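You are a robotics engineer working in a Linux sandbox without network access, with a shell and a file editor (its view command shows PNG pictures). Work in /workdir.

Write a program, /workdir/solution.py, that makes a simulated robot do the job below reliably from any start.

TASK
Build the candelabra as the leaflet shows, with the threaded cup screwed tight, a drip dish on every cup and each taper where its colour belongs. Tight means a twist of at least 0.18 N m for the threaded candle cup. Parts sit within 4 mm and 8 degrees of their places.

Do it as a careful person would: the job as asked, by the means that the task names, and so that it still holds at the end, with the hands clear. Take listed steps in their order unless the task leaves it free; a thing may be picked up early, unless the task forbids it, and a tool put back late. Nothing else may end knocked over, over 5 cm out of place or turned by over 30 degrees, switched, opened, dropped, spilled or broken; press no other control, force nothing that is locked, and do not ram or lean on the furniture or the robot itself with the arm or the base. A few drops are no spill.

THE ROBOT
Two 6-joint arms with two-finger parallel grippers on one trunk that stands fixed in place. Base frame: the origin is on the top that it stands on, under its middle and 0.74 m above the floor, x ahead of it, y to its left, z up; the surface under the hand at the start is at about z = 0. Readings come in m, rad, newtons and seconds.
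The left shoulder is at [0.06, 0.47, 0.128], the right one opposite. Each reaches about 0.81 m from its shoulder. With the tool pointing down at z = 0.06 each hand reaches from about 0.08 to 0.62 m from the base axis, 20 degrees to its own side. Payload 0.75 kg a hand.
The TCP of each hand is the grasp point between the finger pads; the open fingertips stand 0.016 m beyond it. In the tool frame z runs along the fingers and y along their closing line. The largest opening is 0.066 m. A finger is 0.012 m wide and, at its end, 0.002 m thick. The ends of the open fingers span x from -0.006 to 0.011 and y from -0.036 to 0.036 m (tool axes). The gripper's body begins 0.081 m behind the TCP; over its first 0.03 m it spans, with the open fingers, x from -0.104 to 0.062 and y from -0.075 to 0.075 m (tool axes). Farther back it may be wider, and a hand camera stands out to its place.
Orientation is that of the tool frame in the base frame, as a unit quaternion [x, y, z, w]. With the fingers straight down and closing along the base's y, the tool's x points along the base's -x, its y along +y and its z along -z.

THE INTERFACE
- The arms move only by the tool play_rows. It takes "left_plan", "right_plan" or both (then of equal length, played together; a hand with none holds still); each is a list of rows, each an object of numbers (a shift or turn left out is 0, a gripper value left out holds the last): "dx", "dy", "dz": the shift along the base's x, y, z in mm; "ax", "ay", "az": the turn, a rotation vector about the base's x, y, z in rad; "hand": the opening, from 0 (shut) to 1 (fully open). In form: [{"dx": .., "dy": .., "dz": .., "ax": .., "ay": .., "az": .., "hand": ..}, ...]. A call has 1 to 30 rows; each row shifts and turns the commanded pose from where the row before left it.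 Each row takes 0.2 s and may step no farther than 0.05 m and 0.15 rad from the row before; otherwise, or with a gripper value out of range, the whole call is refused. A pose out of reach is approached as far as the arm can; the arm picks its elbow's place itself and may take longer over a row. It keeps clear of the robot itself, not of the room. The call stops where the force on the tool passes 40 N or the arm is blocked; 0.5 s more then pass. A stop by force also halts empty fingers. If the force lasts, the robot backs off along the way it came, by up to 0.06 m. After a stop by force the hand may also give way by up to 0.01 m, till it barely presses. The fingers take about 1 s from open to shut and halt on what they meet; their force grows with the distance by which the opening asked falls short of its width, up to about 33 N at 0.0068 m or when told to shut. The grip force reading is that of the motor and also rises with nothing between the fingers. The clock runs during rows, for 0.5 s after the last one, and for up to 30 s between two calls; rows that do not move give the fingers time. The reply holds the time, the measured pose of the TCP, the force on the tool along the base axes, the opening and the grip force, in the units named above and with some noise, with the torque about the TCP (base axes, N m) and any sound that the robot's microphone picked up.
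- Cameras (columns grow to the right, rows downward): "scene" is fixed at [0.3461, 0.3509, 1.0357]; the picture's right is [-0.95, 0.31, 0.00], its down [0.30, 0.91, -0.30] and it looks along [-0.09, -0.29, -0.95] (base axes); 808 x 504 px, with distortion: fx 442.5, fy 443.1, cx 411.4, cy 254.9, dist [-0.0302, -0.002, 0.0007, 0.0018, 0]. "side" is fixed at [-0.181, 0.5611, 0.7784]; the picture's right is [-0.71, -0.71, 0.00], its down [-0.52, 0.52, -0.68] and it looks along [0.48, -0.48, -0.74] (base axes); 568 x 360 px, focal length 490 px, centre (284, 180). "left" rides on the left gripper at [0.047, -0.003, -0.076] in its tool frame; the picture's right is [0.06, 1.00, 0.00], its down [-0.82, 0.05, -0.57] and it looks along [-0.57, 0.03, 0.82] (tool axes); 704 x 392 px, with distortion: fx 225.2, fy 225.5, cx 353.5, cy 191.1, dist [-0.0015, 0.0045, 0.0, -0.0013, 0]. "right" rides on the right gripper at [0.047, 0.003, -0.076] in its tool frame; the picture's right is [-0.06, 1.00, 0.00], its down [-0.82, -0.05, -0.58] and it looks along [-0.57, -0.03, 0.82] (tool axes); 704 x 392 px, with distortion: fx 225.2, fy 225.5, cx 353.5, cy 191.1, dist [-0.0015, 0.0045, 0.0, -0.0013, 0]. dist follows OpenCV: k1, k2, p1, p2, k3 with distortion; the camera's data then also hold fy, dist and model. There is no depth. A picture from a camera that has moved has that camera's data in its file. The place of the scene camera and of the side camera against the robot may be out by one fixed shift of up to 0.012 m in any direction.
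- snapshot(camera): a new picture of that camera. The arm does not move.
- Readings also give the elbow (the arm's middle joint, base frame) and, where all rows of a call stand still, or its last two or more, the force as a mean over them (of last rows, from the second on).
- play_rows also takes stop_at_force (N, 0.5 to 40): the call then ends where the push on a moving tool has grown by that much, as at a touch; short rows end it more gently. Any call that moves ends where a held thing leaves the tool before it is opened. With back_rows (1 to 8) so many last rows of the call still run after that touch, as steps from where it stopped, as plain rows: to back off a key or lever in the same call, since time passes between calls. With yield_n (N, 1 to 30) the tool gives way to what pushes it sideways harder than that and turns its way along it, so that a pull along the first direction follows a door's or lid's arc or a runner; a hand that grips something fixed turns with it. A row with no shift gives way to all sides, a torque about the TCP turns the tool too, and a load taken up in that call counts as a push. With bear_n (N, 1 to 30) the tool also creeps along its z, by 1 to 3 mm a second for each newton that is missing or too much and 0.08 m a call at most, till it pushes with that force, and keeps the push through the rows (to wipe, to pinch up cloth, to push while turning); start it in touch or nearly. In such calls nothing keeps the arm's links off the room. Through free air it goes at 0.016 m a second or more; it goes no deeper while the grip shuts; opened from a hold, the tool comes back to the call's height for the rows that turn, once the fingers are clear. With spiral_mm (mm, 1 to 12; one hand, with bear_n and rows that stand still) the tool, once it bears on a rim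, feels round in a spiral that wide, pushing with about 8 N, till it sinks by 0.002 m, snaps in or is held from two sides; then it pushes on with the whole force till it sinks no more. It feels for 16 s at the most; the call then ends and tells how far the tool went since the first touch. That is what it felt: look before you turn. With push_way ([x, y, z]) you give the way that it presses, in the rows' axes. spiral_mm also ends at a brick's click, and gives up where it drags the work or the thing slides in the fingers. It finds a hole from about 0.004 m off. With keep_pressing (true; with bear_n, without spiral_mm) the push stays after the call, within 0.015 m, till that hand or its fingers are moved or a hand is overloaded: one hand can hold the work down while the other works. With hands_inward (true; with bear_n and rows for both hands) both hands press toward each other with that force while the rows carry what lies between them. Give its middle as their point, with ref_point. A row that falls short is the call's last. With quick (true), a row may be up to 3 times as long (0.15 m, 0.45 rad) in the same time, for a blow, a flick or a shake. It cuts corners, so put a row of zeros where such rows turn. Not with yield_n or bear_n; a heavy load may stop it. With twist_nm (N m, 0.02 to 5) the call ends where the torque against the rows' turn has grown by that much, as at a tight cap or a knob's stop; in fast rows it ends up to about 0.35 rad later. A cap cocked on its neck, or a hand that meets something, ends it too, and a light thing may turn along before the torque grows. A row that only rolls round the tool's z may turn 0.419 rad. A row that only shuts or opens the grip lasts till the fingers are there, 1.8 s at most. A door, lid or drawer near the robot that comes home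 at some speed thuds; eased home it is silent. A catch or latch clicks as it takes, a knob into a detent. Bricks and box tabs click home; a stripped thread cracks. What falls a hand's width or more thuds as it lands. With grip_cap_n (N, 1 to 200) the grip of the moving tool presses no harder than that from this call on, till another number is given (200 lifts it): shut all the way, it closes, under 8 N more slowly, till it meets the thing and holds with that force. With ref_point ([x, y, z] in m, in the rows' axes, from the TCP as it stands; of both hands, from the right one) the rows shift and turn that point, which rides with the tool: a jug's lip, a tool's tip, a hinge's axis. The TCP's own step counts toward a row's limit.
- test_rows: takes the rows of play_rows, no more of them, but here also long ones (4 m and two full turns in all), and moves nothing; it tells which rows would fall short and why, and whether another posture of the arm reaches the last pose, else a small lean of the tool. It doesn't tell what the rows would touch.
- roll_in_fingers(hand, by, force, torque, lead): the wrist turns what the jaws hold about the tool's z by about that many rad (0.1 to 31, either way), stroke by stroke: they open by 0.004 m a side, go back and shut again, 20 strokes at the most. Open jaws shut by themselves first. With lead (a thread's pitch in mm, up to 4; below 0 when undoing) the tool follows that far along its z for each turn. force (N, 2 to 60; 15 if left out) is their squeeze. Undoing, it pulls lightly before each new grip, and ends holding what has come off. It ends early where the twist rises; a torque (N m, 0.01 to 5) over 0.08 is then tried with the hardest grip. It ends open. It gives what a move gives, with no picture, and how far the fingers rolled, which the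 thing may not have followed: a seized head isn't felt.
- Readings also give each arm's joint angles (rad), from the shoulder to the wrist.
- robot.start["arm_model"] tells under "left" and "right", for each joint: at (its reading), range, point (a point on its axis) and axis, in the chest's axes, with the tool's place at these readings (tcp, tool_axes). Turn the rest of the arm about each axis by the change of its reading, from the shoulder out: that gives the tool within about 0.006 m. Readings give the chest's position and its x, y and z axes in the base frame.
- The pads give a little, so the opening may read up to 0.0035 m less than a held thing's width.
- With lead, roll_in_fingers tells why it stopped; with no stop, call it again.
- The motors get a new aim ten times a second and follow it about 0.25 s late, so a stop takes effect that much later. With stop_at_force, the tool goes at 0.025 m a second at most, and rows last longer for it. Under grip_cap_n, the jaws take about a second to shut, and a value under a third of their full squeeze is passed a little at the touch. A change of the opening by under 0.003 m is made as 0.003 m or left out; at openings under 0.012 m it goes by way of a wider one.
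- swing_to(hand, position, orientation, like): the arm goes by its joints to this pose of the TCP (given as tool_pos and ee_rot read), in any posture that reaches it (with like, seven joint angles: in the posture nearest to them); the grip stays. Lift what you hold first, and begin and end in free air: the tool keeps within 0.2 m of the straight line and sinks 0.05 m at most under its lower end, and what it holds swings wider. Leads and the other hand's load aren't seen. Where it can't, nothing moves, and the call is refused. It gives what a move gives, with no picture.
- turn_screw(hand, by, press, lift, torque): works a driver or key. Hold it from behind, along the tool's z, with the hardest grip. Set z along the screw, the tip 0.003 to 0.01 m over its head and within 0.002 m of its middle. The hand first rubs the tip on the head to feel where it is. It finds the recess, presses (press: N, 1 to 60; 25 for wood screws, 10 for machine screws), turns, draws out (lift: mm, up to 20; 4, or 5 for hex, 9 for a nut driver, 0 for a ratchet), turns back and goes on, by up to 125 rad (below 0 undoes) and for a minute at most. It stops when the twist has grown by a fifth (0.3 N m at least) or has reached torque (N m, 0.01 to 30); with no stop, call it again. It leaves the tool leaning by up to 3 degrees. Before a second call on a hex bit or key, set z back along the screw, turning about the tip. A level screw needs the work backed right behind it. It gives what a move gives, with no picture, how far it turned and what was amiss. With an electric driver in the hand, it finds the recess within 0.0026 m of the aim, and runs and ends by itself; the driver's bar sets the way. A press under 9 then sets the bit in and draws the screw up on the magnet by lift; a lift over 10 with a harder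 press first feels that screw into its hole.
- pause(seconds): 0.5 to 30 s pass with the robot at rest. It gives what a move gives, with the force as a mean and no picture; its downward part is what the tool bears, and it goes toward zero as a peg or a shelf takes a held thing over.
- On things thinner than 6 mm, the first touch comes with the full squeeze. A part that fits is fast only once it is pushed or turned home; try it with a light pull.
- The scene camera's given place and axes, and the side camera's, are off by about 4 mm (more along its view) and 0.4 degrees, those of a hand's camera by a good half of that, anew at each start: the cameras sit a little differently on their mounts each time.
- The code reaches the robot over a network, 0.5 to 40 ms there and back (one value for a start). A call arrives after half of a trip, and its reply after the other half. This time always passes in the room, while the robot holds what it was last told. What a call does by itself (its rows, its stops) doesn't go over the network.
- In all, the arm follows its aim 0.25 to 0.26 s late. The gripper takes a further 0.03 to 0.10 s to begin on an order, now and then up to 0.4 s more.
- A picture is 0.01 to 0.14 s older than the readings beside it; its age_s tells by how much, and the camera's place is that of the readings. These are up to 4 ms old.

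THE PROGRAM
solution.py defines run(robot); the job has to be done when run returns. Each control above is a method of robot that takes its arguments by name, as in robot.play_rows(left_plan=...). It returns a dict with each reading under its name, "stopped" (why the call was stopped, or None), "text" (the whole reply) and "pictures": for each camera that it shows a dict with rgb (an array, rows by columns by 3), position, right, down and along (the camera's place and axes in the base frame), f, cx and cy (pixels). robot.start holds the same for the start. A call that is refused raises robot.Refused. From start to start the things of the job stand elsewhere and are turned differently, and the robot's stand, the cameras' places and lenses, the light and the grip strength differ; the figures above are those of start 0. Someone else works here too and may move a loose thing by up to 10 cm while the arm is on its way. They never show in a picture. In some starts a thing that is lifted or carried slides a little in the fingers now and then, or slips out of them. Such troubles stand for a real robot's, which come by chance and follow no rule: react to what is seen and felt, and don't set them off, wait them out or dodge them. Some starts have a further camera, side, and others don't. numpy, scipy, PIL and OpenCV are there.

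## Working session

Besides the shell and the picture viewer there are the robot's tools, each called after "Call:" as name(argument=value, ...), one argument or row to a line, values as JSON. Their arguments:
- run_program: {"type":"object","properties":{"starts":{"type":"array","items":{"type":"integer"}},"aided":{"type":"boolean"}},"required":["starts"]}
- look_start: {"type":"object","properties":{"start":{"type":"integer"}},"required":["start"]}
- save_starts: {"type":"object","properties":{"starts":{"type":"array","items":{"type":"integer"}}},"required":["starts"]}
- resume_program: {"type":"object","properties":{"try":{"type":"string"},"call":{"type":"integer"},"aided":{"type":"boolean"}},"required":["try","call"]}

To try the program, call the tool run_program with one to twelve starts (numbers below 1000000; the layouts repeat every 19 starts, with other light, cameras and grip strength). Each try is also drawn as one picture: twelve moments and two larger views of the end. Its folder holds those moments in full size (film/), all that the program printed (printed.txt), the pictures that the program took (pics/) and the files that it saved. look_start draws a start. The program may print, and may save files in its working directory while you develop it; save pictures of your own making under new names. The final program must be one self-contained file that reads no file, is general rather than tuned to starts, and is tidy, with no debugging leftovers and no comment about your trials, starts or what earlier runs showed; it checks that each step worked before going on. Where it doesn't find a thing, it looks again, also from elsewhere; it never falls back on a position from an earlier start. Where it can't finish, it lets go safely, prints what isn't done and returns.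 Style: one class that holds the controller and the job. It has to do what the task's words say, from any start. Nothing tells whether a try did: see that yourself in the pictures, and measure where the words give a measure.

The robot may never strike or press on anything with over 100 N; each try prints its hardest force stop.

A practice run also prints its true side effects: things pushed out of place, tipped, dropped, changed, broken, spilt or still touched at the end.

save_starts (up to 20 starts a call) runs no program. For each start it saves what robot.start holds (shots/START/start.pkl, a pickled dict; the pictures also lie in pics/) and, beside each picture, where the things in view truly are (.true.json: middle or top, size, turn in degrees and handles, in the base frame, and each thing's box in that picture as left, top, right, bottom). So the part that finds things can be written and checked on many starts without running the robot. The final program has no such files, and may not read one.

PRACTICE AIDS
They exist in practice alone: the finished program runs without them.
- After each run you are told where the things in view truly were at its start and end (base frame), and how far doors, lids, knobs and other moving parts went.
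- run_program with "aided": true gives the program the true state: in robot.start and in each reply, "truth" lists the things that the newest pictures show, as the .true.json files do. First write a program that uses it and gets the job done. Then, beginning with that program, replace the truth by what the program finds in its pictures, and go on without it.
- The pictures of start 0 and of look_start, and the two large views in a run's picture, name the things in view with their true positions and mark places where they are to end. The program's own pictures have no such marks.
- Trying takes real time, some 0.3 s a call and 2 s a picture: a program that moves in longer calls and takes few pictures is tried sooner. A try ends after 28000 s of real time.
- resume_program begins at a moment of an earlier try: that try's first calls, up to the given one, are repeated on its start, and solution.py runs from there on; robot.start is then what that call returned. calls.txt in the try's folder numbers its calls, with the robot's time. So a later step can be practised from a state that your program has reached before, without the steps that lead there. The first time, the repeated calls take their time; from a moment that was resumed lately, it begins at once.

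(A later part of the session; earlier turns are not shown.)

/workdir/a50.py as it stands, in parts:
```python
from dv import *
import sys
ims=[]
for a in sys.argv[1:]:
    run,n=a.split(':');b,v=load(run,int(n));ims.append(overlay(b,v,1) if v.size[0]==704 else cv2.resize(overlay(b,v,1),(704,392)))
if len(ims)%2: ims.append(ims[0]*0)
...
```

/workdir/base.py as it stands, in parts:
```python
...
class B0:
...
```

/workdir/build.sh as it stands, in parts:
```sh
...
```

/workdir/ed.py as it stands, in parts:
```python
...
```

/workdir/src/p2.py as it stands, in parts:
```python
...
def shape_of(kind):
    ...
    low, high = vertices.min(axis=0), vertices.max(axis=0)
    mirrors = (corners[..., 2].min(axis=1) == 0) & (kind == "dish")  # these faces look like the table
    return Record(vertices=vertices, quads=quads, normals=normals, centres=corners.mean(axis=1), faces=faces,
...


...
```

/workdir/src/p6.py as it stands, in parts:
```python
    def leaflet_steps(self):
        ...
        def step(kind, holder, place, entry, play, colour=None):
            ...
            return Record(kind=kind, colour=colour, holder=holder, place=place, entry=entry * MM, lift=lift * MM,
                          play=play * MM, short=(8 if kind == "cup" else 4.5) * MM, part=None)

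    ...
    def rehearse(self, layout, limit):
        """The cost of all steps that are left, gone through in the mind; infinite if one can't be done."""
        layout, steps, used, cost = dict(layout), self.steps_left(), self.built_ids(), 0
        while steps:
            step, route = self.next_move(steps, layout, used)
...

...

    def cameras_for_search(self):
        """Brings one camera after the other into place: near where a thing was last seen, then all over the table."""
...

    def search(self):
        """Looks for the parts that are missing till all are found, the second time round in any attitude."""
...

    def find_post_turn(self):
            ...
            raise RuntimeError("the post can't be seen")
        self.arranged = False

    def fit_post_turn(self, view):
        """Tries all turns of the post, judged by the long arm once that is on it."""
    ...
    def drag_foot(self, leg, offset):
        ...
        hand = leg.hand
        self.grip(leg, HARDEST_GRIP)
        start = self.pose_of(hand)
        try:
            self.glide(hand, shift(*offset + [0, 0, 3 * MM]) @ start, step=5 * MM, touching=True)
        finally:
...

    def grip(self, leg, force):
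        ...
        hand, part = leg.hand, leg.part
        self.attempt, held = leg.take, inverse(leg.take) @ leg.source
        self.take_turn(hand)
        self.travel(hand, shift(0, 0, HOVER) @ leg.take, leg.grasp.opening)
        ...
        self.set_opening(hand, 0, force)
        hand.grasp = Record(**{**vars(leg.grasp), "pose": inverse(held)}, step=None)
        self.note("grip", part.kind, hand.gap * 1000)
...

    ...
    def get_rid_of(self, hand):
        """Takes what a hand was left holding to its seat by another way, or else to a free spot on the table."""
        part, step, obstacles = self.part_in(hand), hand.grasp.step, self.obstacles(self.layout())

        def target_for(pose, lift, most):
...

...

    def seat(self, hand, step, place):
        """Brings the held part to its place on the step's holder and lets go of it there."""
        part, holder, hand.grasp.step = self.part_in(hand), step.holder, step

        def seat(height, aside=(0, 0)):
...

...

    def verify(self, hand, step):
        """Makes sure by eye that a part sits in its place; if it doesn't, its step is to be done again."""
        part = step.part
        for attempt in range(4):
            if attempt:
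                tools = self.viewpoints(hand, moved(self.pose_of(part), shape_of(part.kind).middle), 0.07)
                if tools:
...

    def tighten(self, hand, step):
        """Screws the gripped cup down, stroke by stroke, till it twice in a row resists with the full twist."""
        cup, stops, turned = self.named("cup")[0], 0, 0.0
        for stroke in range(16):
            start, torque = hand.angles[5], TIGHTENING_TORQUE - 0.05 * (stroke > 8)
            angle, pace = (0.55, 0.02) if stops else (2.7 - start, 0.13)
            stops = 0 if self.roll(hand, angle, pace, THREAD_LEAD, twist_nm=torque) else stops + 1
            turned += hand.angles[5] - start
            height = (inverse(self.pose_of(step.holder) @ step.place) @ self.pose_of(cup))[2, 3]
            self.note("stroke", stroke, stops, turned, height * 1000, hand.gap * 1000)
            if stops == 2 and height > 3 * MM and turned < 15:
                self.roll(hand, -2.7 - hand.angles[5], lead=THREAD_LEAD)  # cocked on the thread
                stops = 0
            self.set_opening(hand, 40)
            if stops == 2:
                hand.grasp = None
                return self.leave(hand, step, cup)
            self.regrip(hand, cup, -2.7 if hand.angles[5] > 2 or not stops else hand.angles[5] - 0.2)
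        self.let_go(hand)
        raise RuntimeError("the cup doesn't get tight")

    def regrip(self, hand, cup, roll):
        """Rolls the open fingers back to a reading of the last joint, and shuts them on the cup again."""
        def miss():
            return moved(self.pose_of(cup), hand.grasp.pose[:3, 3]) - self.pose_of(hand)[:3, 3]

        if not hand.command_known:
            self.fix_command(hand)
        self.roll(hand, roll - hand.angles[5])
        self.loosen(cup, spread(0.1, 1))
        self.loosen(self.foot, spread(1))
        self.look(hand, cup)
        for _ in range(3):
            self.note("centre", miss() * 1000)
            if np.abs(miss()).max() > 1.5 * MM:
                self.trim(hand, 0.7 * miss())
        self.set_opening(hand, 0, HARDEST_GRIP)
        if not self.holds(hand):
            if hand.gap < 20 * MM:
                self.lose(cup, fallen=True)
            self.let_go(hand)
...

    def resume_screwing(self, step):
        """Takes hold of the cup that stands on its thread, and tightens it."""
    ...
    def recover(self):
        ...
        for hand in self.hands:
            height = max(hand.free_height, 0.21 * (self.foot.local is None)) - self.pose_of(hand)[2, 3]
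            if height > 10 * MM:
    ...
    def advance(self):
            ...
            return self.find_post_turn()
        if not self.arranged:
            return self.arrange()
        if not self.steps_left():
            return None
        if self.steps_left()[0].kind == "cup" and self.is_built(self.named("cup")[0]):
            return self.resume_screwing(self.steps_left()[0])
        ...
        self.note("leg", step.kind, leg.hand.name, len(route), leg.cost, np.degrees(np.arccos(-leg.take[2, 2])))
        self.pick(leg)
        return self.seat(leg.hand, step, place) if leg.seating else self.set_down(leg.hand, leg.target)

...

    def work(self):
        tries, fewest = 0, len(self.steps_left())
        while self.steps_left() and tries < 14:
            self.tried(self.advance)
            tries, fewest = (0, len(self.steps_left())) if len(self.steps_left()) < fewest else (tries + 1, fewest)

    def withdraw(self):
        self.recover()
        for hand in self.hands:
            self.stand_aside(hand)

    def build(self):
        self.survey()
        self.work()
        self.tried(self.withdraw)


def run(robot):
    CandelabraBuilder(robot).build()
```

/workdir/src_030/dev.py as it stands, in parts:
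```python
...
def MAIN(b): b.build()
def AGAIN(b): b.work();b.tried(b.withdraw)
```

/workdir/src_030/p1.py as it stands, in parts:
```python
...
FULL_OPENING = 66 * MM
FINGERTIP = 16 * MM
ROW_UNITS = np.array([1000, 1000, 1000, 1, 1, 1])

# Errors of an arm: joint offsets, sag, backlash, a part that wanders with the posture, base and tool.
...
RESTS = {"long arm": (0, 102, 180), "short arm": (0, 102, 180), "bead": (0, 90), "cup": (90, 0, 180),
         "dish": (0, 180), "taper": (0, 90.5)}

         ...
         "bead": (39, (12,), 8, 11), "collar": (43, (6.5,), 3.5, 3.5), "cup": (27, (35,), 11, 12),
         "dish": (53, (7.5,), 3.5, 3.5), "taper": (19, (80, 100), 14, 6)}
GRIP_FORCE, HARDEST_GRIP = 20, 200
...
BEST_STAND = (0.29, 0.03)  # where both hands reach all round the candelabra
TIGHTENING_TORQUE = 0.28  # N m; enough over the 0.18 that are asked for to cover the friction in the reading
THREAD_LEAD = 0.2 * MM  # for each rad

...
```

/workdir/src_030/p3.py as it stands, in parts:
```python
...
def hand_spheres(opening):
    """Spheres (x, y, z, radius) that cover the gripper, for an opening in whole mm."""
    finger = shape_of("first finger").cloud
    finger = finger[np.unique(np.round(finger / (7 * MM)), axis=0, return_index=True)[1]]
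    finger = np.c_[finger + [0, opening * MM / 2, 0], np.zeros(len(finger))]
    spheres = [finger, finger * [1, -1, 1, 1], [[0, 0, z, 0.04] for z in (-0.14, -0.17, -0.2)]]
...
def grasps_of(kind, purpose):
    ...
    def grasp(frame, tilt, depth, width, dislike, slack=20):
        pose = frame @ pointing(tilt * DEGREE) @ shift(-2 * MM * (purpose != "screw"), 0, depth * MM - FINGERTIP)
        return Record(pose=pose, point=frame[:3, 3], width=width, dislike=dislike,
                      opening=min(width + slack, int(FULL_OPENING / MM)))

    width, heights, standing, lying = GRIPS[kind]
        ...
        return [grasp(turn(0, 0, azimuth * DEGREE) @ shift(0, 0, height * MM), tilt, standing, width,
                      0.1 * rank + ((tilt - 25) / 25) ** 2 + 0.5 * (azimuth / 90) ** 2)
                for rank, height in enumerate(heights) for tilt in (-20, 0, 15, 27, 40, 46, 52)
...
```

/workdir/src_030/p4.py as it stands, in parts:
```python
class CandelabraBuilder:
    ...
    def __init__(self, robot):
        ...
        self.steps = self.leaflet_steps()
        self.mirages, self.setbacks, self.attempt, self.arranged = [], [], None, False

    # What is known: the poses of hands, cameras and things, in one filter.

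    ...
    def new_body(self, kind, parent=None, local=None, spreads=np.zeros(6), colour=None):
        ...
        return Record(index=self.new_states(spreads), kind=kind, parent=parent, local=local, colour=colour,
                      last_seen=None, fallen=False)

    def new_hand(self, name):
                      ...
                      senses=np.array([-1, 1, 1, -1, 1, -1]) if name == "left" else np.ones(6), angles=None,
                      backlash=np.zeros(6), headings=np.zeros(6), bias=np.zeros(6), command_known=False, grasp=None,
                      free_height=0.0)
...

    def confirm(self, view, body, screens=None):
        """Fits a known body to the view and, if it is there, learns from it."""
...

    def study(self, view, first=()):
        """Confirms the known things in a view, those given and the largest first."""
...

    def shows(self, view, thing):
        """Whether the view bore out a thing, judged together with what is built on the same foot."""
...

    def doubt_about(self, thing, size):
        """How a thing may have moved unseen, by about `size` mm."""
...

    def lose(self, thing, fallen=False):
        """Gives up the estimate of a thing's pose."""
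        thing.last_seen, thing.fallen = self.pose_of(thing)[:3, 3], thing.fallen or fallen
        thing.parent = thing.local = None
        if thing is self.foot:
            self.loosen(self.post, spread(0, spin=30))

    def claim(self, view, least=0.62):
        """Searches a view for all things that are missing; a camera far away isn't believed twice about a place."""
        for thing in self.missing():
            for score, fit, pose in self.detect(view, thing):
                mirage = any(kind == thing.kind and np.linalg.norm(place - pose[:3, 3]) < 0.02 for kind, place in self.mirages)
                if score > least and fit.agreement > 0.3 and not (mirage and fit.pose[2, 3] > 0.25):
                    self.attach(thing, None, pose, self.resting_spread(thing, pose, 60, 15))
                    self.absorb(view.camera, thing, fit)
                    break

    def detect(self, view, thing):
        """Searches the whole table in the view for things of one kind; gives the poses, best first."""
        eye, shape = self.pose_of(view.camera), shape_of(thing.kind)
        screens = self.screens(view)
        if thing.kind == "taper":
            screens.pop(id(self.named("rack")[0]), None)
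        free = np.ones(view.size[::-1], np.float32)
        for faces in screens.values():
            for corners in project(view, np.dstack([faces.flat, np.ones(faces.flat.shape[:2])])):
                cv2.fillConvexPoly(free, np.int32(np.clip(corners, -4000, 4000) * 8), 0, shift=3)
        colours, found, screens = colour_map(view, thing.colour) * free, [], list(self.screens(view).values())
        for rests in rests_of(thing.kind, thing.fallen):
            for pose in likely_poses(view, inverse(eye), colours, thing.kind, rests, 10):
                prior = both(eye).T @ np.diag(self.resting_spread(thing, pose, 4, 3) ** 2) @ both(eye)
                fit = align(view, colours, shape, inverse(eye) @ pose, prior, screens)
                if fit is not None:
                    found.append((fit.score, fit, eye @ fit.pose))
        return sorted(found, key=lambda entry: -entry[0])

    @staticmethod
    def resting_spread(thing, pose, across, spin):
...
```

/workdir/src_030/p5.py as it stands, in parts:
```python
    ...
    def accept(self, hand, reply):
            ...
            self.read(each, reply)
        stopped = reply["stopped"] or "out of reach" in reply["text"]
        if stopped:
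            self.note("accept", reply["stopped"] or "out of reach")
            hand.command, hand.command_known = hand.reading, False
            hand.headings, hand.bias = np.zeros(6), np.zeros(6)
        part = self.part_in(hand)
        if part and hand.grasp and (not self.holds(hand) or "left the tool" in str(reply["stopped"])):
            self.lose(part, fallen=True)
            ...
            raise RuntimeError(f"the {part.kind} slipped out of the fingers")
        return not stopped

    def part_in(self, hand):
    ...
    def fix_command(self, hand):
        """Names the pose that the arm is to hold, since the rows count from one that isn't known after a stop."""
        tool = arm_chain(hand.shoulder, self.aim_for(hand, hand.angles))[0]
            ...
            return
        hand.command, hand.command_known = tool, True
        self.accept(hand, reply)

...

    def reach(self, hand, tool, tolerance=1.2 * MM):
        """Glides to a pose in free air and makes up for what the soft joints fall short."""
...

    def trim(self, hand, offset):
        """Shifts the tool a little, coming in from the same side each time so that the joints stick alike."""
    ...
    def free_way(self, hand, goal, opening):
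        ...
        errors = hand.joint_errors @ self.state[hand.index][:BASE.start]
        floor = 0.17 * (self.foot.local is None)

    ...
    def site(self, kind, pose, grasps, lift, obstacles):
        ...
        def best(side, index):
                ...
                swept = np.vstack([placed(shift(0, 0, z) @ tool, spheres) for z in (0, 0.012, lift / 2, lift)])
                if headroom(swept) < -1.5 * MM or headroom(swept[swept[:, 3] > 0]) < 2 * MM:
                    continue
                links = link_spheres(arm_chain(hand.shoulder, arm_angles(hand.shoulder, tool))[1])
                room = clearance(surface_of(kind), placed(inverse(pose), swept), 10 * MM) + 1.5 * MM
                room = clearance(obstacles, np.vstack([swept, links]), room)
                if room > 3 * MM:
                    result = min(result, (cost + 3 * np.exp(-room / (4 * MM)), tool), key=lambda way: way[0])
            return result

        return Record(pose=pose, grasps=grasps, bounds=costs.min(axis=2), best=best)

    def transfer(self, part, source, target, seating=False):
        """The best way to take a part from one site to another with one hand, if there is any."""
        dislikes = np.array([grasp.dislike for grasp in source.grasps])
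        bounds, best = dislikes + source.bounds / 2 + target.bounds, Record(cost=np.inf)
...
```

```bash
cd /workdir
python - <<'E'
from ed import *
# constants
sub('p1','''FINGERTIP = 16 * MM
''','''FINGERTIP = 16 * MM
CAMERA_PLACE, CAMERA_AXIS = np.array([47, 0, -76]) * MM, np.array([-0.57, 0, 0.82])  # roughly, in the tool's frame
''')
sub('p1','''"dish": (0, 180), "taper": (0, 90.5)}''','''"dish": (0, 90, 180), "taper": (0, 90)}''')
sub('p1','"taper": (19, (80, 100), 14, 6)}','"taper": (19, (62, 48, 80, 100), 14, 6)}')
sub('p1','''TIGHTENING_TORQUE = 0.28  # N m; enough over the 0.18 that are asked for to cover the friction in the reading
''','''SNUG_TORQUE, TIGHT_TORQUE = 0.16, 0.27  # N m; tight is well over the 0.18 asked for, to cover the reading's error
''')
sub('p2','''mirrors = (corners[..., 2].min(axis=1) == 0) & (kind == "dish")''','''mirrors = (corners[..., 2].min(axis=1) == 0) & (normals[:, 2] > -0.5) & (kind == "dish")''')
# hand spheres with true tip corners
sub('p3','''    finger = shape_of("first finger").cloud
    finger = finger[np.unique(np.round(finger / (7 * MM)), axis=0, return_index=True)[1]]
''','''    shape = shape_of("first finger")
    finger = np.vstack([shape.vertices, shape.cloud[np.unique(np.round(shape.cloud / (7 * MM)), axis=0, return_index=True)[1]]])
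''')
sub('p3','''        return Record(pose=pose, point=frame[:3, 3], width=width, dislike=dislike,
                      opening=min(width + slack, int(FULL_OPENING / MM)))
''','''        sight = inverse(pose)[:3, 3] - CAMERA_PLACE
        off_centre = np.arccos(sight @ CAMERA_AXIS / np.linalg.norm(sight)) / DEGREE
        return Record(pose=pose, point=frame[:3, 3], width=width, dislike=dislike,
                      opening=min(width + slack, int(FULL_OPENING / MM)),
                      blindness=np.exp((off_centre - 31) / 3) if off_centre < 35 else np.inf)
''')
sub('p3','''0.1 * rank + ((tilt - 25) / 25) ** 2 + 0.5''','''0.2 * rank + ((tilt - (15 if kind == "taper" else 25)) / 25) ** 2 + 0.5''')
sub('p5','''dislikes = np.array([grasp.dislike for grasp in source.grasps])''','''dislikes = np.array([grasp.dislike + (grasp.blindness if seating else 0) for grasp in source.grasps])''')
sub('p5','''                if headroom(swept) < -1.5 * MM or headroom(swept[swept[:, 3] > 0]) < 2 * MM:
                    continue
''','''                if headroom(swept) < 0.2 * MM or headroom(swept[swept[:, 3] > 0]) < 2 * MM:
                    continue
''')
sub('p5','''                if room > 3 * MM:
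                    result = min(result, (cost + 3 * np.exp(-room / (4 * MM)), tool), key=lambda way: way[0])
''','''                if room > 3 * MM:
                    sight = moved(tool, np.outer(np.linspace(0.35, 0.8, 6), CAMERA_PLACE))
                    cost += 4 * (obstacles.query(sight, distance_upper_bound=0.01)[0].min() < 7 * MM)
                    cost += 3 * np.exp(-room / (4 * MM)) + 1.5 * np.exp(-headroom(swept) / (1.5 * MM))
                    result = min(result, (cost, tool), key=lambda way: way[0])
''')
between('p5','    def reach(self','    def trim(','''    def reach(self, hand, tool, tolerance):
        """Glides to a pose and makes up for what the soft joints fall short, but doesn't push on what stops it."""
        bias, miss = hand.bias, np.inf
        for _ in range(4):
            self.glide(hand, tool)
            before, miss = miss, np.linalg.norm(difference(tool, self.pose_of(hand))[:3])
            if miss < tolerance or miss > max(0.8 * before, 2.5 * MM):
                break
        if miss > tolerance + 2 * MM:
            hand.bias = bias
            self.follow(hand, [hand.angles], touching=True)
        if miss > 6 * MM:
            raise RuntimeError(f"something is in the {hand.name} hand's way")

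''')
sub('p5','''        if not hand.command_known:
            self.fix_command(hand)
        postures = self.free_way''','''        self.fix_command(hand)
        postures = self.free_way''')
sub('p5','''"""Names the pose that the arm is to hold, since the rows count from one that isn't known after a stop."""''','''"""Names the pose that the arm is to hold, since the one that rows count from changes with a stop or a push."""''')
sub('p5','''        hand.command, hand.command_known = tool, True
''','''        hand.command = tool
''')
sub('p5','''        stopped = reply["stopped"] or "out of reach" in reply["text"]
        if stopped:
            self.note("accept", reply["stopped"] or "out of reach")
            hand.command, hand.command_known = hand.reading, False
            hand.headings, hand.bias = np.zeros(6), np.zeros(6)
''','''        hand.stop = reply["stopped"] or "out of reach" * ("out of reach" in reply["text"])
        if hand.stop:
            self.note("accept", hand.stop)
            hand.command, hand.headings, hand.bias = hand.reading, np.zeros(6), np.zeros(6)
''')
sub('p5','''"left the tool" in str(reply["stopped"])):''','''"left the tool" in hand.stop):''')
sub('p5','''        return not stopped
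''','''        return not hand.stop
''')
sub('p4','command_known=False, grasp=None','stop="", grasp=None')
between('p6','    def tighten(self','    def resume_screwing','''    def tighten(self, hand, step):
        """Screws the gripped cup down in quick strokes till it is snug, and then slowly till it is tight."""
        cup, snug, turned, slow_strokes = self.named("cup")[0], False, 0.0, 0
        for stroke in range(20):
            start = hand.angles[5]
            if snug:
                self.roll(hand, 0.7, 0.025, twist_nm=max(TIGHT_TORQUE - 0.025 * slow_strokes, 0.22))
            else:
                self.roll(hand, min(2.3 - start, 3.8), 0.13, THREAD_LEAD, twist_nm=SNUG_TORQUE)
            if not self.holds(hand):
                hand.grasp = None  # fingers that opened beside the cup would push the candelabra over
                raise RuntimeError("the cup slipped out of the fingers")
            turned, slow_strokes = turned + hand.angles[5] - start, slow_strokes + snug
            tight, snug = snug and "torque" in hand.stop, "torque" in hand.stop
            height = (inverse(self.pose_of(step.holder) @ step.place) @ self.pose_of(cup))[2, 3]
            self.note("stroke", stroke, snug, tight, turned, height * 1000, hand.gap * 1000)
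            if tight and height > 3 * MM and turned < 15:  # cocked on the thread
                tight = snug = False
                self.roll(hand, max(-2.7 - hand.angles[5], -3.8), 0.13, THREAD_LEAD)
            self.set_opening(hand, 42)
            if tight:
                hand.grasp = None
                return self.leave(hand, step, cup)
            self.regrip(hand, cup, min(hand.angles[5] - 0.2, 1.5) if snug else -1.7)
        self.let_go(hand)
        raise RuntimeError("the cup doesn't get tight")

    def regrip(self, hand, cup, roll):
        """Rolls the open fingers back to a reading of the last joint, and shuts them on the cup again."""
        def miss():
            return moved(self.pose_of(cup), grasp.pose[:3, 3]) - self.pose_of(hand)[:3, 3]

        grasp, hand.grasp = hand.grasp, None
        if hand.stop or roll > -1.7:
            self.fix_command(hand)
        self.roll(hand, roll - hand.angles[5])
        self.loosen(cup, spread(0.1, 1))
        self.loosen(self.foot, spread(1))
        self.look(hand, cup)
        for _ in range(5):
            self.note("centre", miss() * 1000)
            if np.abs(miss()).max() < 1.7 * MM or np.abs(miss()).max() > 15 * MM:
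                break
            self.play(hand, [shift(*np.clip(0.8 * miss(), -3 * MM, 3 * MM)) @ hand.command] * 2)
        if np.abs(miss()).max() > 3.5 * MM:
            raise RuntimeError("the fingers aren't round the cup")
        self.set_opening(hand, 0, HARDEST_GRIP)
        hand.grasp = grasp
        if not self.holds(hand):
            self.let_go(hand)
            raise RuntimeError("the fingers missed the cup")

''')
sub('p6','''short=(8 if kind == "cup" else 4.5) * MM''','''short={"cup": 8, "taper": 9}.get(kind, 4.5) * MM''')
E
grep -n "hand.grasp.pose\|grasp.opening" src/p6.py | head -20; cat P.sh a13.py
```

```text
244:        self.travel(hand, shift(0, 0, HOVER) @ leg.take, leg.grasp.opening)
264:        held[1, 3] -= moved(held @ hand.grasp.pose @ inverse(leg.grasp.pose), leg.grasp.point)[1]
270:        opening, hand.grasp = hand.grasp.opening - 4, None
279:        part, self.attempt = self.part_in(hand), target @ hand.grasp.pose
301:            return tool @ inverse(hand.grasp.pose) if cost < most else None
322:        self.attempt = seat(0) @ hand.grasp.pose
#!/bin/bash
cd /workdir; python -c "import dv"; export OMP_NUM_THREADS=1 OPENBLAS_NUM_THREADS=1
timeout 540 python a13.py "list($1)[::2]" > v/a.txt 2>&1 & timeout 540 python a13.py "list($1)[1::2]" > v/b.txt 2>&1; wait; cat v/a.txt v/b.txt | cut -c1-250
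from dv import *
LEAF=pickle.load(open('leaf.pkl','rb'))
def true_builder(s):
    d=pickle.load(open(f'shots/{s}/start.pkl','rb'));b=CandelabraBuilder(Record(start=d));T=truth(s)
    for th in b.things:
        c=[t for t in T if t['name']==tname(th)]
        if not c: continue
        t=c[0];T.remove(t);P=turn(0,0,t['yaw']*DEGREE)@(turn(0,-np.pi/2,0) if t['tilt']>45 else np.eye(4));P[:3,3]=t['centre']-P[:3,2]*t['size'][2]/2
        if th.kind=='taper':
            P[2,3]=.008
            if th.colour=='cream': b.attach(b.named('rack')[0],None,shift(0,0,-.008)@P,np.zeros(6))
        b.attach(th,None,P,np.zeros(6))
    if s in LEAF and s not in(0,9,15,18): b.attach(b.named('leaflet')[0],None,LEAF[s],np.zeros(6))
    return b
def plan(b):
    L=b.layout();used=b.built_ids();out=[];steps=b.steps_left()
    while steps:
        t0=time.time();st,r=b.next_move(steps,L,used);steps=[x for x in steps if x is not st]
        p=r[-1].part if r else [p for p in b.named(st.kind,st.colour) if id(p) not in used][0]
        P=L[id(st.holder)][1]@st.place;used.add(id(p));room=b.obstacles({k:e for k,e in L.items() if k not in used}).query(moved(P,shape_of(st.kind).cloud))[0].min()
        out.append((st.colour or st.kind)[:2]+':'+('+'.join('%s%.0f/%.1f'%(l.hand.name[0],np.degrees(np.arccos(-l.grasp.pose[2,2]))*-np.sign(l.grasp.pose[2,0]),l.cost) for l in r) if r else 'XXXX%s'%L[id(p)][1][:2,3])+('(room%.0f)'%(room*1e3) if room<.02 else '')+('[%.0fs]'%(time.time()-t0) if time.time()-t0>3 else ''))
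        L[id(p)]=(st.kind,P)
    return ' '.join(out)
if __name__=='__main__':
  for s in eval(sys.argv[1]):
    b=true_builder(s);out=[];t0=time.time();b.note=lambda *v:out.append('%s q%d %.1f scr%.1f;'%(np.round(v[1][:2]*100).tolist(),*v[2:]) if v[3]<np.inf else '-')
    b.drag_foot=lambda l,o:(b.attach(b.foot,None,l.target,np.zeros(6)),out.append("drag %s %.1f"%(l.hand.name,l.cost)));b.arrange()
    print(s,' '.join(out),'%.0fs\n    '%(time.time()-t0),plan(b),flush=True)
```

```bash
cd /workdir && python - <<'E'
from ed import *
sub('p6','''            turned, slow_strokes = turned + hand.angles[5] - start, slow_strokes + snug
            tight, snug = snug and "torque" in hand.stop, "torque" in hand.stop
''','''            turned, slow_strokes, stop = turned + hand.angles[5] - start, slow_strokes + snug, hand.stop
            tight, snug = snug and "torque" in stop, "torque" in stop
''')
sub('p6','''                return self.leave(hand, step, cup)
            self.regrip(''','''                return self.leave(hand, step, cup)
            if stop:
                self.fix_command(hand)
            self.regrip(''')
sub('p6','''        if hand.stop or roll > -1.7:
            self.fix_command(hand)
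''','')
# looking
sub('p4','last_seen=None, fallen=False)','last_seen=None, fallen=False, seen_closely=False)')
between('p4','    def confirm(self','    def study(','''    def confirm(self, view, body, screens=None, least=0.55):
        """Fits a known body to the view and, if enough of its outline is there, learns from it."""
        others = [faces for key, faces in (screens or self.screens(view)).items() if key != id(body)]
        pose, jacobian = self.seen_from(view.camera, body)
        fit = view.fits[id(body)] = align(view, colour_map(view, body.colour), shape_of(body.kind), pose,
                                          jacobian @ self.covariance @ jacobian.T, others)
        if fit is not None:
            fit.good = fit.agreement > least and fit.table < 0.35 and fit.colour > 0.15
            if fit.good:
                self.absorb(view.camera, body, fit)
                body.seen_closely |= np.linalg.norm(pose[:3, 3]) < 0.22
        return fit is not None and fit.good

''')
between('p4','    def shows(self','    def doubt_about','''    def fits_for(self, view, thing):
        """What a view says about a thing and about all that is built on the same foot."""
        built = self.is_built(thing)
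        return list(filter(None, (view.fits.get(id(other)) for other in self.known()
                                  if other is thing or built and self.is_built(other))))

    def shows(self, view, thing):
        return sum(fit.size * (fit.good - 0.3) for fit in self.fits_for(view, thing)) > 0

    def look(self, hand, *wanted):
        """Takes a picture with a hand's camera, which has to show the wanted things about where they should be."""
        view = self.view_of(hand.camera)
        roots = [self.foot if self.is_built(thing) else thing for thing in wanted]
        self.study(view, roots)
        for thing, root in zip(wanted, roots):
            if not self.fits_for(view, thing):
                raise RuntimeError(f"the {thing.kind} is out of sight")
            for doubt in (3, 9):
                if not self.shows(view, thing):
                    self.loosen(root, self.doubt_about(root, doubt))
                    self.study(view, [root])
            if not self.shows(view, thing) and root.seen_closely and root is not self.foot:
                self.confirm(view, thing, least=0.35)  # glare may blot out much of an outline
            if not self.shows(view, thing) and root.parent is None:
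                self.lose(root)
                raise RuntimeError(f"the {root.kind} isn't where it was")
        return view

''')
between('p4','    def lose(self','    def detect(','''    def lose(self, thing, fallen=False):
        """Gives up the estimate of a thing's pose; if it was only ever seen from afar, that was a mirage."""
        thing.last_seen, thing.fallen = self.pose_of(thing)[:3, 3], thing.fallen or fallen
        if not thing.seen_closely:
            self.mirages.append((thing.kind, thing.last_seen))
        if thing is self.foot:
            self.top = max(self.top, *(moved(self.pose_of(other), shape_of(other.kind).vertices)[:, 2].max()
                                       for other in self.known() if self.is_built(other)))
            self.loosen(self.post, spread(0, spin=30))
        thing.parent, thing.local, thing.seen_closely = None, None, False

    def claim(self, view, least):
        """Searches a view for all things that are missing; a camera far away isn't believed twice about a place."""
        for thing in self.missing():
            if self.claim_seated(view, thing):
                continue
            for score, fit, pose in self.detect(view, thing):
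                mirage = any(kind == thing.kind and np.linalg.norm(place - pose[:3, 3]) < 0.02 for kind, place in self.mirages)
                if score > least and fit.agreement > 0.3 and not (mirage and fit.pose[2, 3] > 0.3):
                    self.attach(thing, None, pose, self.resting_spread(thing, pose, 60, 15))
                    self.absorb(view.camera, thing, fit)
                    break

    def claim_seated(self, view, thing):
        """Tells whether a view shows a missing part in the place to which it was last brought."""
        step = thing.step
        if step is None or step.part is not None or self.foot.local is None or view.camera.parent is None:
            return False
        seat = self.pose_of(step.holder) @ step.place
        self.attach(thing, step.holder, seat, spread(0.7, 3 if thing.kind == "cup" else 0.7, 1.5, 2))
        if np.linalg.norm((seat - self.pose_of(view.camera))[:3, 3]) < 0.25 and self.confirm(view, thing, least=0.65):
            step.part = None if thing.kind == "cup" else thing
            return True
        thing.parent = thing.local = None
        return False

''')
sub('p4','last_seen=None, fallen=False, seen_closely=False)','last_seen=None, fallen=False, seen_closely=False, step=None)')
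sub('p4','''self.mirages, self.setbacks, self.attempt, self.arranged = [], [], None, False
''','''self.mirages, self.setbacks, self.attempt, self.arranged = [], [], None, False
        self.top = 0.17  # the height that the hands keep while it isn't known where the candelabra stands
''')
sub('p5','floor = 0.17 * (self.foot.local is None)','floor = self.top * (self.foot.local is None)')
sub('p6','0.21 * (self.foot.local is None)','(self.top + 0.04) * (self.foot.local is None)')
sub('p6','''hand.grasp = Record(**{**vars(leg.grasp), "pose": inverse(held)}, step=None)''','''hand.grasp = Record(**{**vars(leg.grasp), "pose": inverse(held)})''')
sub('p6','''        part, step, obstacles = self.part_in(hand), hand.grasp.step, self.obstacles(self.layout())
''','''        part, step, obstacles = self.part_in(hand), self.part_in(hand).step, self.obstacles(self.layout())
''')
sub('p6','''        part, holder, hand.grasp.step = self.part_in(hand), step.holder, step
''','''        part, holder = self.part_in(hand), step.holder
''')
sub('p6','''        self.pick(leg)
        return self.seat''','''        leg.part.step = step if leg.seating else None
        self.pick(leg)
        return self.seat''')
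between('p6','    def cameras_for_search','    def search(','''    def cameras_over(self, places):
        """Brings each free hand's camera over each of the places."""
        for place in places:
            for hand in self.hands:
                height = max(place[2], self.top - 0.06 if self.foot.local is None else 0.04)
                for tool in self.viewpoints(hand, [*place[:2], height], 0.12)[:1] if self.part_in(hand) is None else ():
                    self.take_turn(hand)
                    if self.tried(lambda: self.travel(hand, tool)):
                        yield hand.camera

    def cameras_for_search(self):
        """Brings one camera after the other into place: near where a thing was last seen, then all over the table."""
        places = [thing.last_seen for thing in self.lacking() if thing.last_seen is not None]
        for hand in self.hands:
            if any(np.linalg.norm(self.pose_of(hand)[:2, 3] - place[:2]) < 0.15 for place in places):
                yield hand.camera
        if self.foot.local is not None:
            yield from self.cameras_over(places)
        for hand in self.hands:
            self.stand_aside(hand)
        yield from self.fixed_cameras
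        yield from self.cameras_over(places + [(x, y, 0) for x in (0.2, 0.45) for y in (-0.3, 0, 0.3)])

''')
sub('p6','''        layout, steps, used, cost = dict(layout), self.steps_left(), self.built_ids(), 0
''','''        layout, used, cost = dict(layout), self.built_ids(), 0
        steps = [step for step in self.steps_left() if step.kind != "cup" or id(self.named("cup")[0]) not in used]
''')
sub('p6','''            self.arranged = False
            raise RuntimeError(f"no {step.kind} can be brought to its place")
''','''            doubtful = [part for part in self.named(step.kind) if part.local is not None and not part.seen_closely]
            for part in doubtful:
                self.lose(part)
            self.arranged = bool(doubtful)
            raise RuntimeError(f"no {step.kind} can be brought to its place")
''')
E
sed -i 's/b.attach(th,None,P,np.zeros(6))$/b.attach(th,None,P,np.zeros(6))/' a13.py; ./P.sh 'range(19)'
```

```text
0 [0.0, 0.0] q0 63.7 scr0.5; - 9s
     lo:l15/2.0 be:l27/1.3 sh:l15/1.1 co:l15/1.1 cu:l55/2.4+l0/1.2 di:l27/2.6 di:r27/1.6 di:r27/1.5 di:r15/2.0+l15/2.5 di:r27/2.0 pi:r40/4.1 bl:r27/3.1 cr:r27/2.1 bl:r27/1.9 pi:r15/0.9
2 [0.0, 0.0] q0 70.0 scr0.5; - 13s
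     lo:l15/1.5 be:l15/1.7 sh:l15/1.0 co:l15/1.3 cu:l90/2.4+l-45/2.0+l0/1.3 di:l15/1.2 di:r27/2.1 di:l27/2.2 di:r15/1.6 di:r40/2.5 pi:r40/3.4 cr:r40/2.8 bl:l27/2.2 bl:r27/2.0 pi:r15/0.8
4 [0.0, 0.0] q0 65.5 scr0.5; - 13s
     lo:l15/1.4 be:l15/0.8 sh:l15/1.2 co:l15/0.9 cu:l-45/2.1+l0/1.2 di:r15/1.3 di:l15/1.4 di:l40/3.7 di:r27/2.5 di:r46/3.2 cr:r40/2.9 pi:r46/3.7 pi:r27/1.9 bl:r15/0.6 bl:r15/1.0+l15/1.5
6 [0.0, 0.0] q0 65.3 scr0.8; - 14s
     lo:l27/1.8 be:l27/1.1 sh:l27/2.8 co:l27/1.7 cu:l55/2.4+r27/2.3+r0/1.6 di:r15/1.7 di:r15/1.3 di:r15/1.4 di:r15/2.2 di:l40/3.3 bl:r15/2.0 cr:r15/1.6 pi:r40/3.0 pi:r15/0.7 bl:r15/0.5
8 [0.0, 0.0] q0 70.8 scr2.1; [0.0, 0.0] q1 70.6 scr2.1; 9s
     lo:l15/2.1 be:l27/1.6 sh:l15/2.2 co:l27/1.9 cu:l-45/2.3+l0/2.8 di:l15/1.1 di:r27/2.7 di:l27/2.3 di:r27/1.7 di:r27/2.4 pi:r40/4.4 cr:r40/3.2 bl:r27/2.8 bl:l27/1.4 pi:r15/1.0
10 - [0.0, 0.0] q1 68.4 scr1.9; 14s
     lo:l15/1.2 be:l15/1.1 sh:l15/1.9 co:l15/1.5 cu:l45/2.2+r40/2.5+r0/2.8[4s] di:l15/1.1 di:r15/1.2 di:r27/2.3 di:r27/2.7 di:r40/3.2 bl:r40/4.9 pi:r15/1.5 pi:r15/1.7 bl:r15/1.2 cr:r15/1.2
12 [0.0, 0.0] q0 69.7 scr1.5; - 7s
     lo:l15/1.5 be:l15/0.9 sh:l15/1.0 co:l15/0.9 cu:l45/2.3+l0/2.2 di:l27/2.0 di:r27/1.5 di:l27/2.0 di:r27/1.4 di:r40/2.3 bl:r52/6.3 pi:r46/4.2 pi:r46/4.3 cr:r40/3.2 bl:r27/1.4
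14 [-3.0, 2.0] q0 72.7 scr1.8; - drag left 2.6 15s
     lo:l27/1.3 be:l27/1.0 sh:l15/1.1 co:l15/1.0 cu:l-110/3.4+l-45/2.4+l0/2.6 di:r15/1.3(room20) di:l15/1.2 di:l15/2.0 di:r27/1.8 di:r40/2.2 pi:r46/3.9 cr:r40/3.1 pi:r27/1.8 bl:r15/0.7 bl:r27/1.5+l15/0.7
16 - [0.0, 0.0] q1 64.3 scr0.7; 6s
     lo:l27/2.0 be:l27/1.3 sh:l15/2.9 co:l27/1.7 cu:l-45/2.3+r27/1.9+r0/1.4 di:r15/1.2 di:r15/2.5 di:r27/1.6 di:r27/2.4 di:r27/2.4 pi:r15/1.5 bl:l27/1.5 pi:r15/1.4 cr:r15/1.4 bl:r15/0.5
18 - [0.0, 0.0] q1 71.3 scr0.7; 7s
     lo:l15/1.7 be:l27/1.7 sh:l15/2.2 co:l15/1.9 cu:l55/3.4+r27/2.2+r0/1.5 di:r15/2.1 di:r27/1.3 di:r15/2.0 di:r15/1.8 di:r27/2.8 cr:r15/2.3 pi:r15/1.8 pi:l27/6.9 bl:r15/0.9 bl:l15/0.6
1 - [0.0, 0.0] q1 72.8 scr0.5; 12s
     lo:l15/1.8 be:l27/1.5 sh:l15/1.1 co:l15/0.9 cu:l90/3.1+l-45/2.0+l0/1.3 di:r15/1.3 di:l40/2.9 di:r40/2.7 di:l40/3.0 di:r40/3.3 cr:r40/3.0 pi:r27/3.2 pi:r40/3.0 bl:r15/0.6 bl:r15/0.8+l15/1.1
3 - [0.0, 4.0] q1 69.8 scr0.8; drag right 2.7 10s
     lo:l15/1.5 be:l52/3.6 sh:l15/1.3 co:l15/1.1 cu:l-45/1.6+l0/1.5 di:l-20/5.6 di:r15/1.2 di:r27/2.2 di:r27/2.6 di:r27/2.1 bl:r40/6.2 pi:r27/2.2 pi:r15/2.8 cr:r27/1.6 bl:r15/0.5
5 [0.0, 0.0] q0 73.2 scr0.3; - 4s
     lo:l15/1.1 be:l15/2.1 sh:l27/2.1 co:l15/1.2 cu:l-45/1.7+l0/1.0 di:l27/1.9 di:r15/1.4 di:l40/3.1 di:r52/4.6 di:r40/3.2 pi:r46/4.0 cr:r40/3.8 bl:l52/6.3 pi:l40/3.1 bl:r15/0.8
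7 [0.0, 0.0] q0 78.5 scr0.6; - 8s
     lo:l46/6.3 be:r27/2.4 sh:l15/2.4 co:l15/1.3 cu:l-70/2.7+l55/3.0+l0/1.3 di:l15/1.2 di:r15/1.5 di:r27/3.4 di:r27/2.3 di:r46/3.0 cr:r40/3.1 pi:r40/4.7 pi:r40/2.8 bl:l27/2.0 bl:r15/0.7
9 [0.0, 0.0] q0 65.9 scr0.7; - 13s
     lo:l27/2.6 be:l27/1.1 sh:l27/2.0 co:r27/1.7 cu:l55/6.9+r15/1.9+r0/1.4 di:l27/1.8 di:r15/1.2 di:r15/1.7 di:r15/1.5 di:r27/2.0 bl:r27/2.0 cr:r15/1.4 pi:r27/1.4 pi:r15/0.9 bl:r15/0.5
11 [0.0, 0.0] q0 72.4 scr0.2; [0.0, 0.0] q1 71.7 scr0.2; 10s
     lo:l15/1.1 be:l15/0.8 sh:l15/2.2 co:l27/2.0 cu:l-45/2.4+l0/1.0 di:r27/1.4 di:l27/1.4 di:l27/2.1 di:l40/3.8 di:r40/3.2 pi:r46/4.0 pi:l-20/5.0 cr:r40/3.7 bl:l46/4.6 bl:r15/1.0
13 - [0.0, 0.0] q1 78.6 scr0.3; 8s
     lo:l15/2.4 be:r46/3.1 sh:l15/1.0 co:l15/1.3 cu:l110/3.5+r-45/1.9+l0/1.8 di:l27/2.2 di:r27/2.0 di:l52/5.5 di:r27/1.3 di:r40/3.0 bl:l40/4.0 cr:r40/4.0 pi:l40/3.7 bl:r27/2.1 pi:r27/1.5
15 - [0.0, 0.0] q1 88.8 scr0.8; 9s
     lo:l-44/7.5+l15/1.2 be:l55/4.3+l15/0.8 sh:l15/1.0 co:l15/1.0 cu:l-45/2.9+l0/1.6 di:l27/1.5 di:r27/1.7 di:l27/2.0 di:r27/1.5 di:r40/2.3 pi:r52/6.1 pi:r27/4.5 bl:r46/5.0 cr:r40/4.4 bl:r40/2.9
17 [4.0, 0.0] q0 79.5 scr1.1; [4.0, 0.0] q1 72.8 scr1.1; drag right 2.8 27s
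     lo:l15/1.5 be:l27/1.6 sh:l27/1.7 co:l15/1.3 cu:l-90/2.1+l-45/1.6+l0/1.8 di:r15/1.3 di:r27/2.7+l15/2.1[6s] di:r27/1.9 di:r27/3.5 di:r27/2.4 cr:r27/3.5 pi:l15/4.1 pi:r27/1.8 bl:l27/1.7 bl:r15/0.7
```

```bash
cd /workdir && python - <<'E'
from ed import *
sub('p6','''        leg.part.step = step if leg.seating else None
''','')
sub('p6','''        part, holder = self.part_in(hand), step.holder
''','''        part, holder = self.part_in(hand), step.holder
        part.step = step
''')
sub('p6','''        self.attempt, held = leg.take, inverse(leg.take) @ leg.source
''','''        self.attempt, held, part.step = leg.take, inverse(leg.take) @ leg.source, None
''')
sub('p6','''        self.grip(leg, HARDEST_GRIP)
        self.tighten(leg.hand, step)
''','''        self.grip(leg, HARDEST_GRIP)
        cup.step = step
        self.tighten(leg.hand, step)
''')
sub('p6','''        if not self.steps_left():
            return None
''','''        if not self.steps_left():
            return self.inspect()
''')
sub('p6','''        if not self.arranged:
            return self.arrange()
''','''        if self.steps_left() and not self.arranged:
            return self.arrange()
''')
between('p6','    def work(self','def run(robot)','''    def work(self):
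        """Goes on till the job is done, or till many tries in a row have brought it no further."""
        tries, fewest = 0, len(self.steps_left())
        while not self.done and tries < 16:
            self.tried(self.advance)
            tries, fewest = (0, len(self.steps_left())) if len(self.steps_left()) < fewest else (tries + 1, fewest)

    def withdraw(self):
        self.recover()
        for hand in self.hands:
            self.stand_aside(hand)

    def inspect(self):
        """Checks with the hands clear that the tapers, which hold all else in, still stand in their cups."""
        self.withdraw()
        view = self.scan(self.fixed_cameras[0])
        for step in self.steps:
            fit = view.fits.get(id(step.part))
            if step.kind == "taper" and not (fit and fit.good):
                hand = min(self.hands, key=lambda each: np.linalg.norm(each.shoulder - self.pose_of(step.part)[:3, 3]))
                self.take_turn(hand)
                self.verify(hand, step, from_here=False)
        self.withdraw()
        self.done = True

    def give_up(self):
        """Sets down what the hands hold, takes them away and tells what isn't done."""
        for hand in self.hands * 3:
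            self.tried(self.recover)
            if self.part_in(hand):
                self.part_in(hand).step = None
                self.tried(lambda: self.get_rid_of(hand))
        self.tried(self.withdraw)
        left = [f"{step.colour or ''} {step.kind}".strip() for step in self.steps_left()]
        print("Not done: " + (", ".join(left) or "the last check") + ".")

    def build(self):
        self.tried(self.survey)
        self.work()
        if self.done:
            print("The candelabra is built.")
        else:
            self.give_up()


''')
sub('p4','''self.mirages, self.setbacks, self.attempt, self.arranged = [], [], None, False
''','''self.mirages, self.setbacks, self.attempt, self.arranged, self.done = [], [], None, False, False
''')
sub('p6','''    def verify(self, hand, step):''','''    def verify(self, hand, step, from_here=True):''')
sub('p6','''        for attempt in range(4):
            if attempt:
                tools''','''        for attempt in range(not from_here, 4):
            if attempt:
                tools''')
sub('dev','b.work();b.tried(b.withdraw)','b.work()')
E
cat >> dv.py <<'E'
_load=load
def load(run,n,study=True):
    b,v=_load(run,n,False)
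    for t in b.things: t.__dict__.setdefault('seen_closely',True);t.__dict__.setdefault('step',None)
    b.__dict__.setdefault('top',.17)
    if study: b.study(v)
    return b,v
E
cat > a57.py <<'E'
from dv import *
import sys,copy,collections
res=collections.defaultdict(list)
for run in sys.argv[1:]:
    for n in looks(run)[8::3]:
        b,v=load(run,n,False)
        if v.camera.parent is None or b.foot.local is None or not b.post_turn_known(): continue
        E=b.pose_of(v.camera)[:3,3];done=False
        for i,st in enumerate(b.steps):
            if not(b.is_built(st.holder) and st.holder.local is not None) or (i<5 and i>0 and b.steps[i-1].part is None): continue
            seat=b.pose_of(st.holder)@st.place
            if np.linalg.norm(seat[:3,3]-E)>.25: continue
            if st.part is None:
                held=b.part_in(v.camera.parent)
                if held and np.linalg.norm(b.pose_of(held)[:3,3]-seat[:3,3])<.02: continue
                t=[t for t in b.named(st.kind,st.colour) if not b.is_built(t) and t is not held]
                if not t: continue
                t=t[0]
            else: t=st.part
            if not done: b.study(v);done=True
            S,C,loc,par,was=b.state.copy(),b.covariance.copy(),t.local,t.parent,st.part
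            t.parent=t.local=None;t.step=st;st.part=None;v.fits.pop(id(t),None)
            ok=b.claim_seated(v,t);f=v.fits.get(id(t))
            if f: res[st.kind,was is not None].append((ok,round(f.agreement,2),int(f.size),run[-2:],n))
            b.state,b.covariance,t.local,t.parent,st.part=S,C,loc,par,was
for k in sorted(res): print(k,len(res[k]),sum(r[0] for r in res[k]),[r[1:] for r in res[k] if r[0]][:8] if not k[1] else '')
E
timeout 570 python a57.py 030_start2 030_start6 030_start3
```

```text
('bead', False) 1 0 []
('bead', True) 33 33 
('collar', False) 1 0 []
('collar', True) 34 33 
('cup', False) 2 0 []
('cup', True) 49 43 
('dish', False) 104 0 []
('dish', True) 91 67 
('long arm', False) 1 0 []
('long arm', True) 77 70 
('short arm', False) 2 0 []
('short arm', True) 72 43 
('taper', False) 162 24 [(np.float64(1.0), 33, 't2', 532), (np.float64(0.85), 96, 't3', 539), (np.float64(0.94), 66, 't3', 555), (np.float64(0.92), 62, 't3', 566), (np.float64(0.96), 70, 't3', 595), (np.float64(0.91), 86, 't3', 606), (np.float64(0.95), 65, 't3', 612), (np.float64(0.96), 70, 't3', 622)]
('taper', True) 11 11 
```

```bash
cd /workdir && cat > m29.py <<'E'
def guard(b):
    t=b.__class__.tried
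    def tried(s,a):
        ok=t(s,a);s.ntrouble=getattr(s,'ntrouble',0)+(not ok)
        if s.ntrouble>=8 or TAP.n>1100 and not s.done: raise SystemError('too much trouble')
        return ok
    b.__class__.tried=tried
def MAIN(b): guard(b);b.build()
E
./build.sh m29.py; python -m pyflakes solution.py 2>&1 | head; rm -rf src_031; cp -r src src_031; rm -rf runs/02[0-9]_* runs/01[0-7]_*
```

```text
python3.13: No module named pyflakes
```

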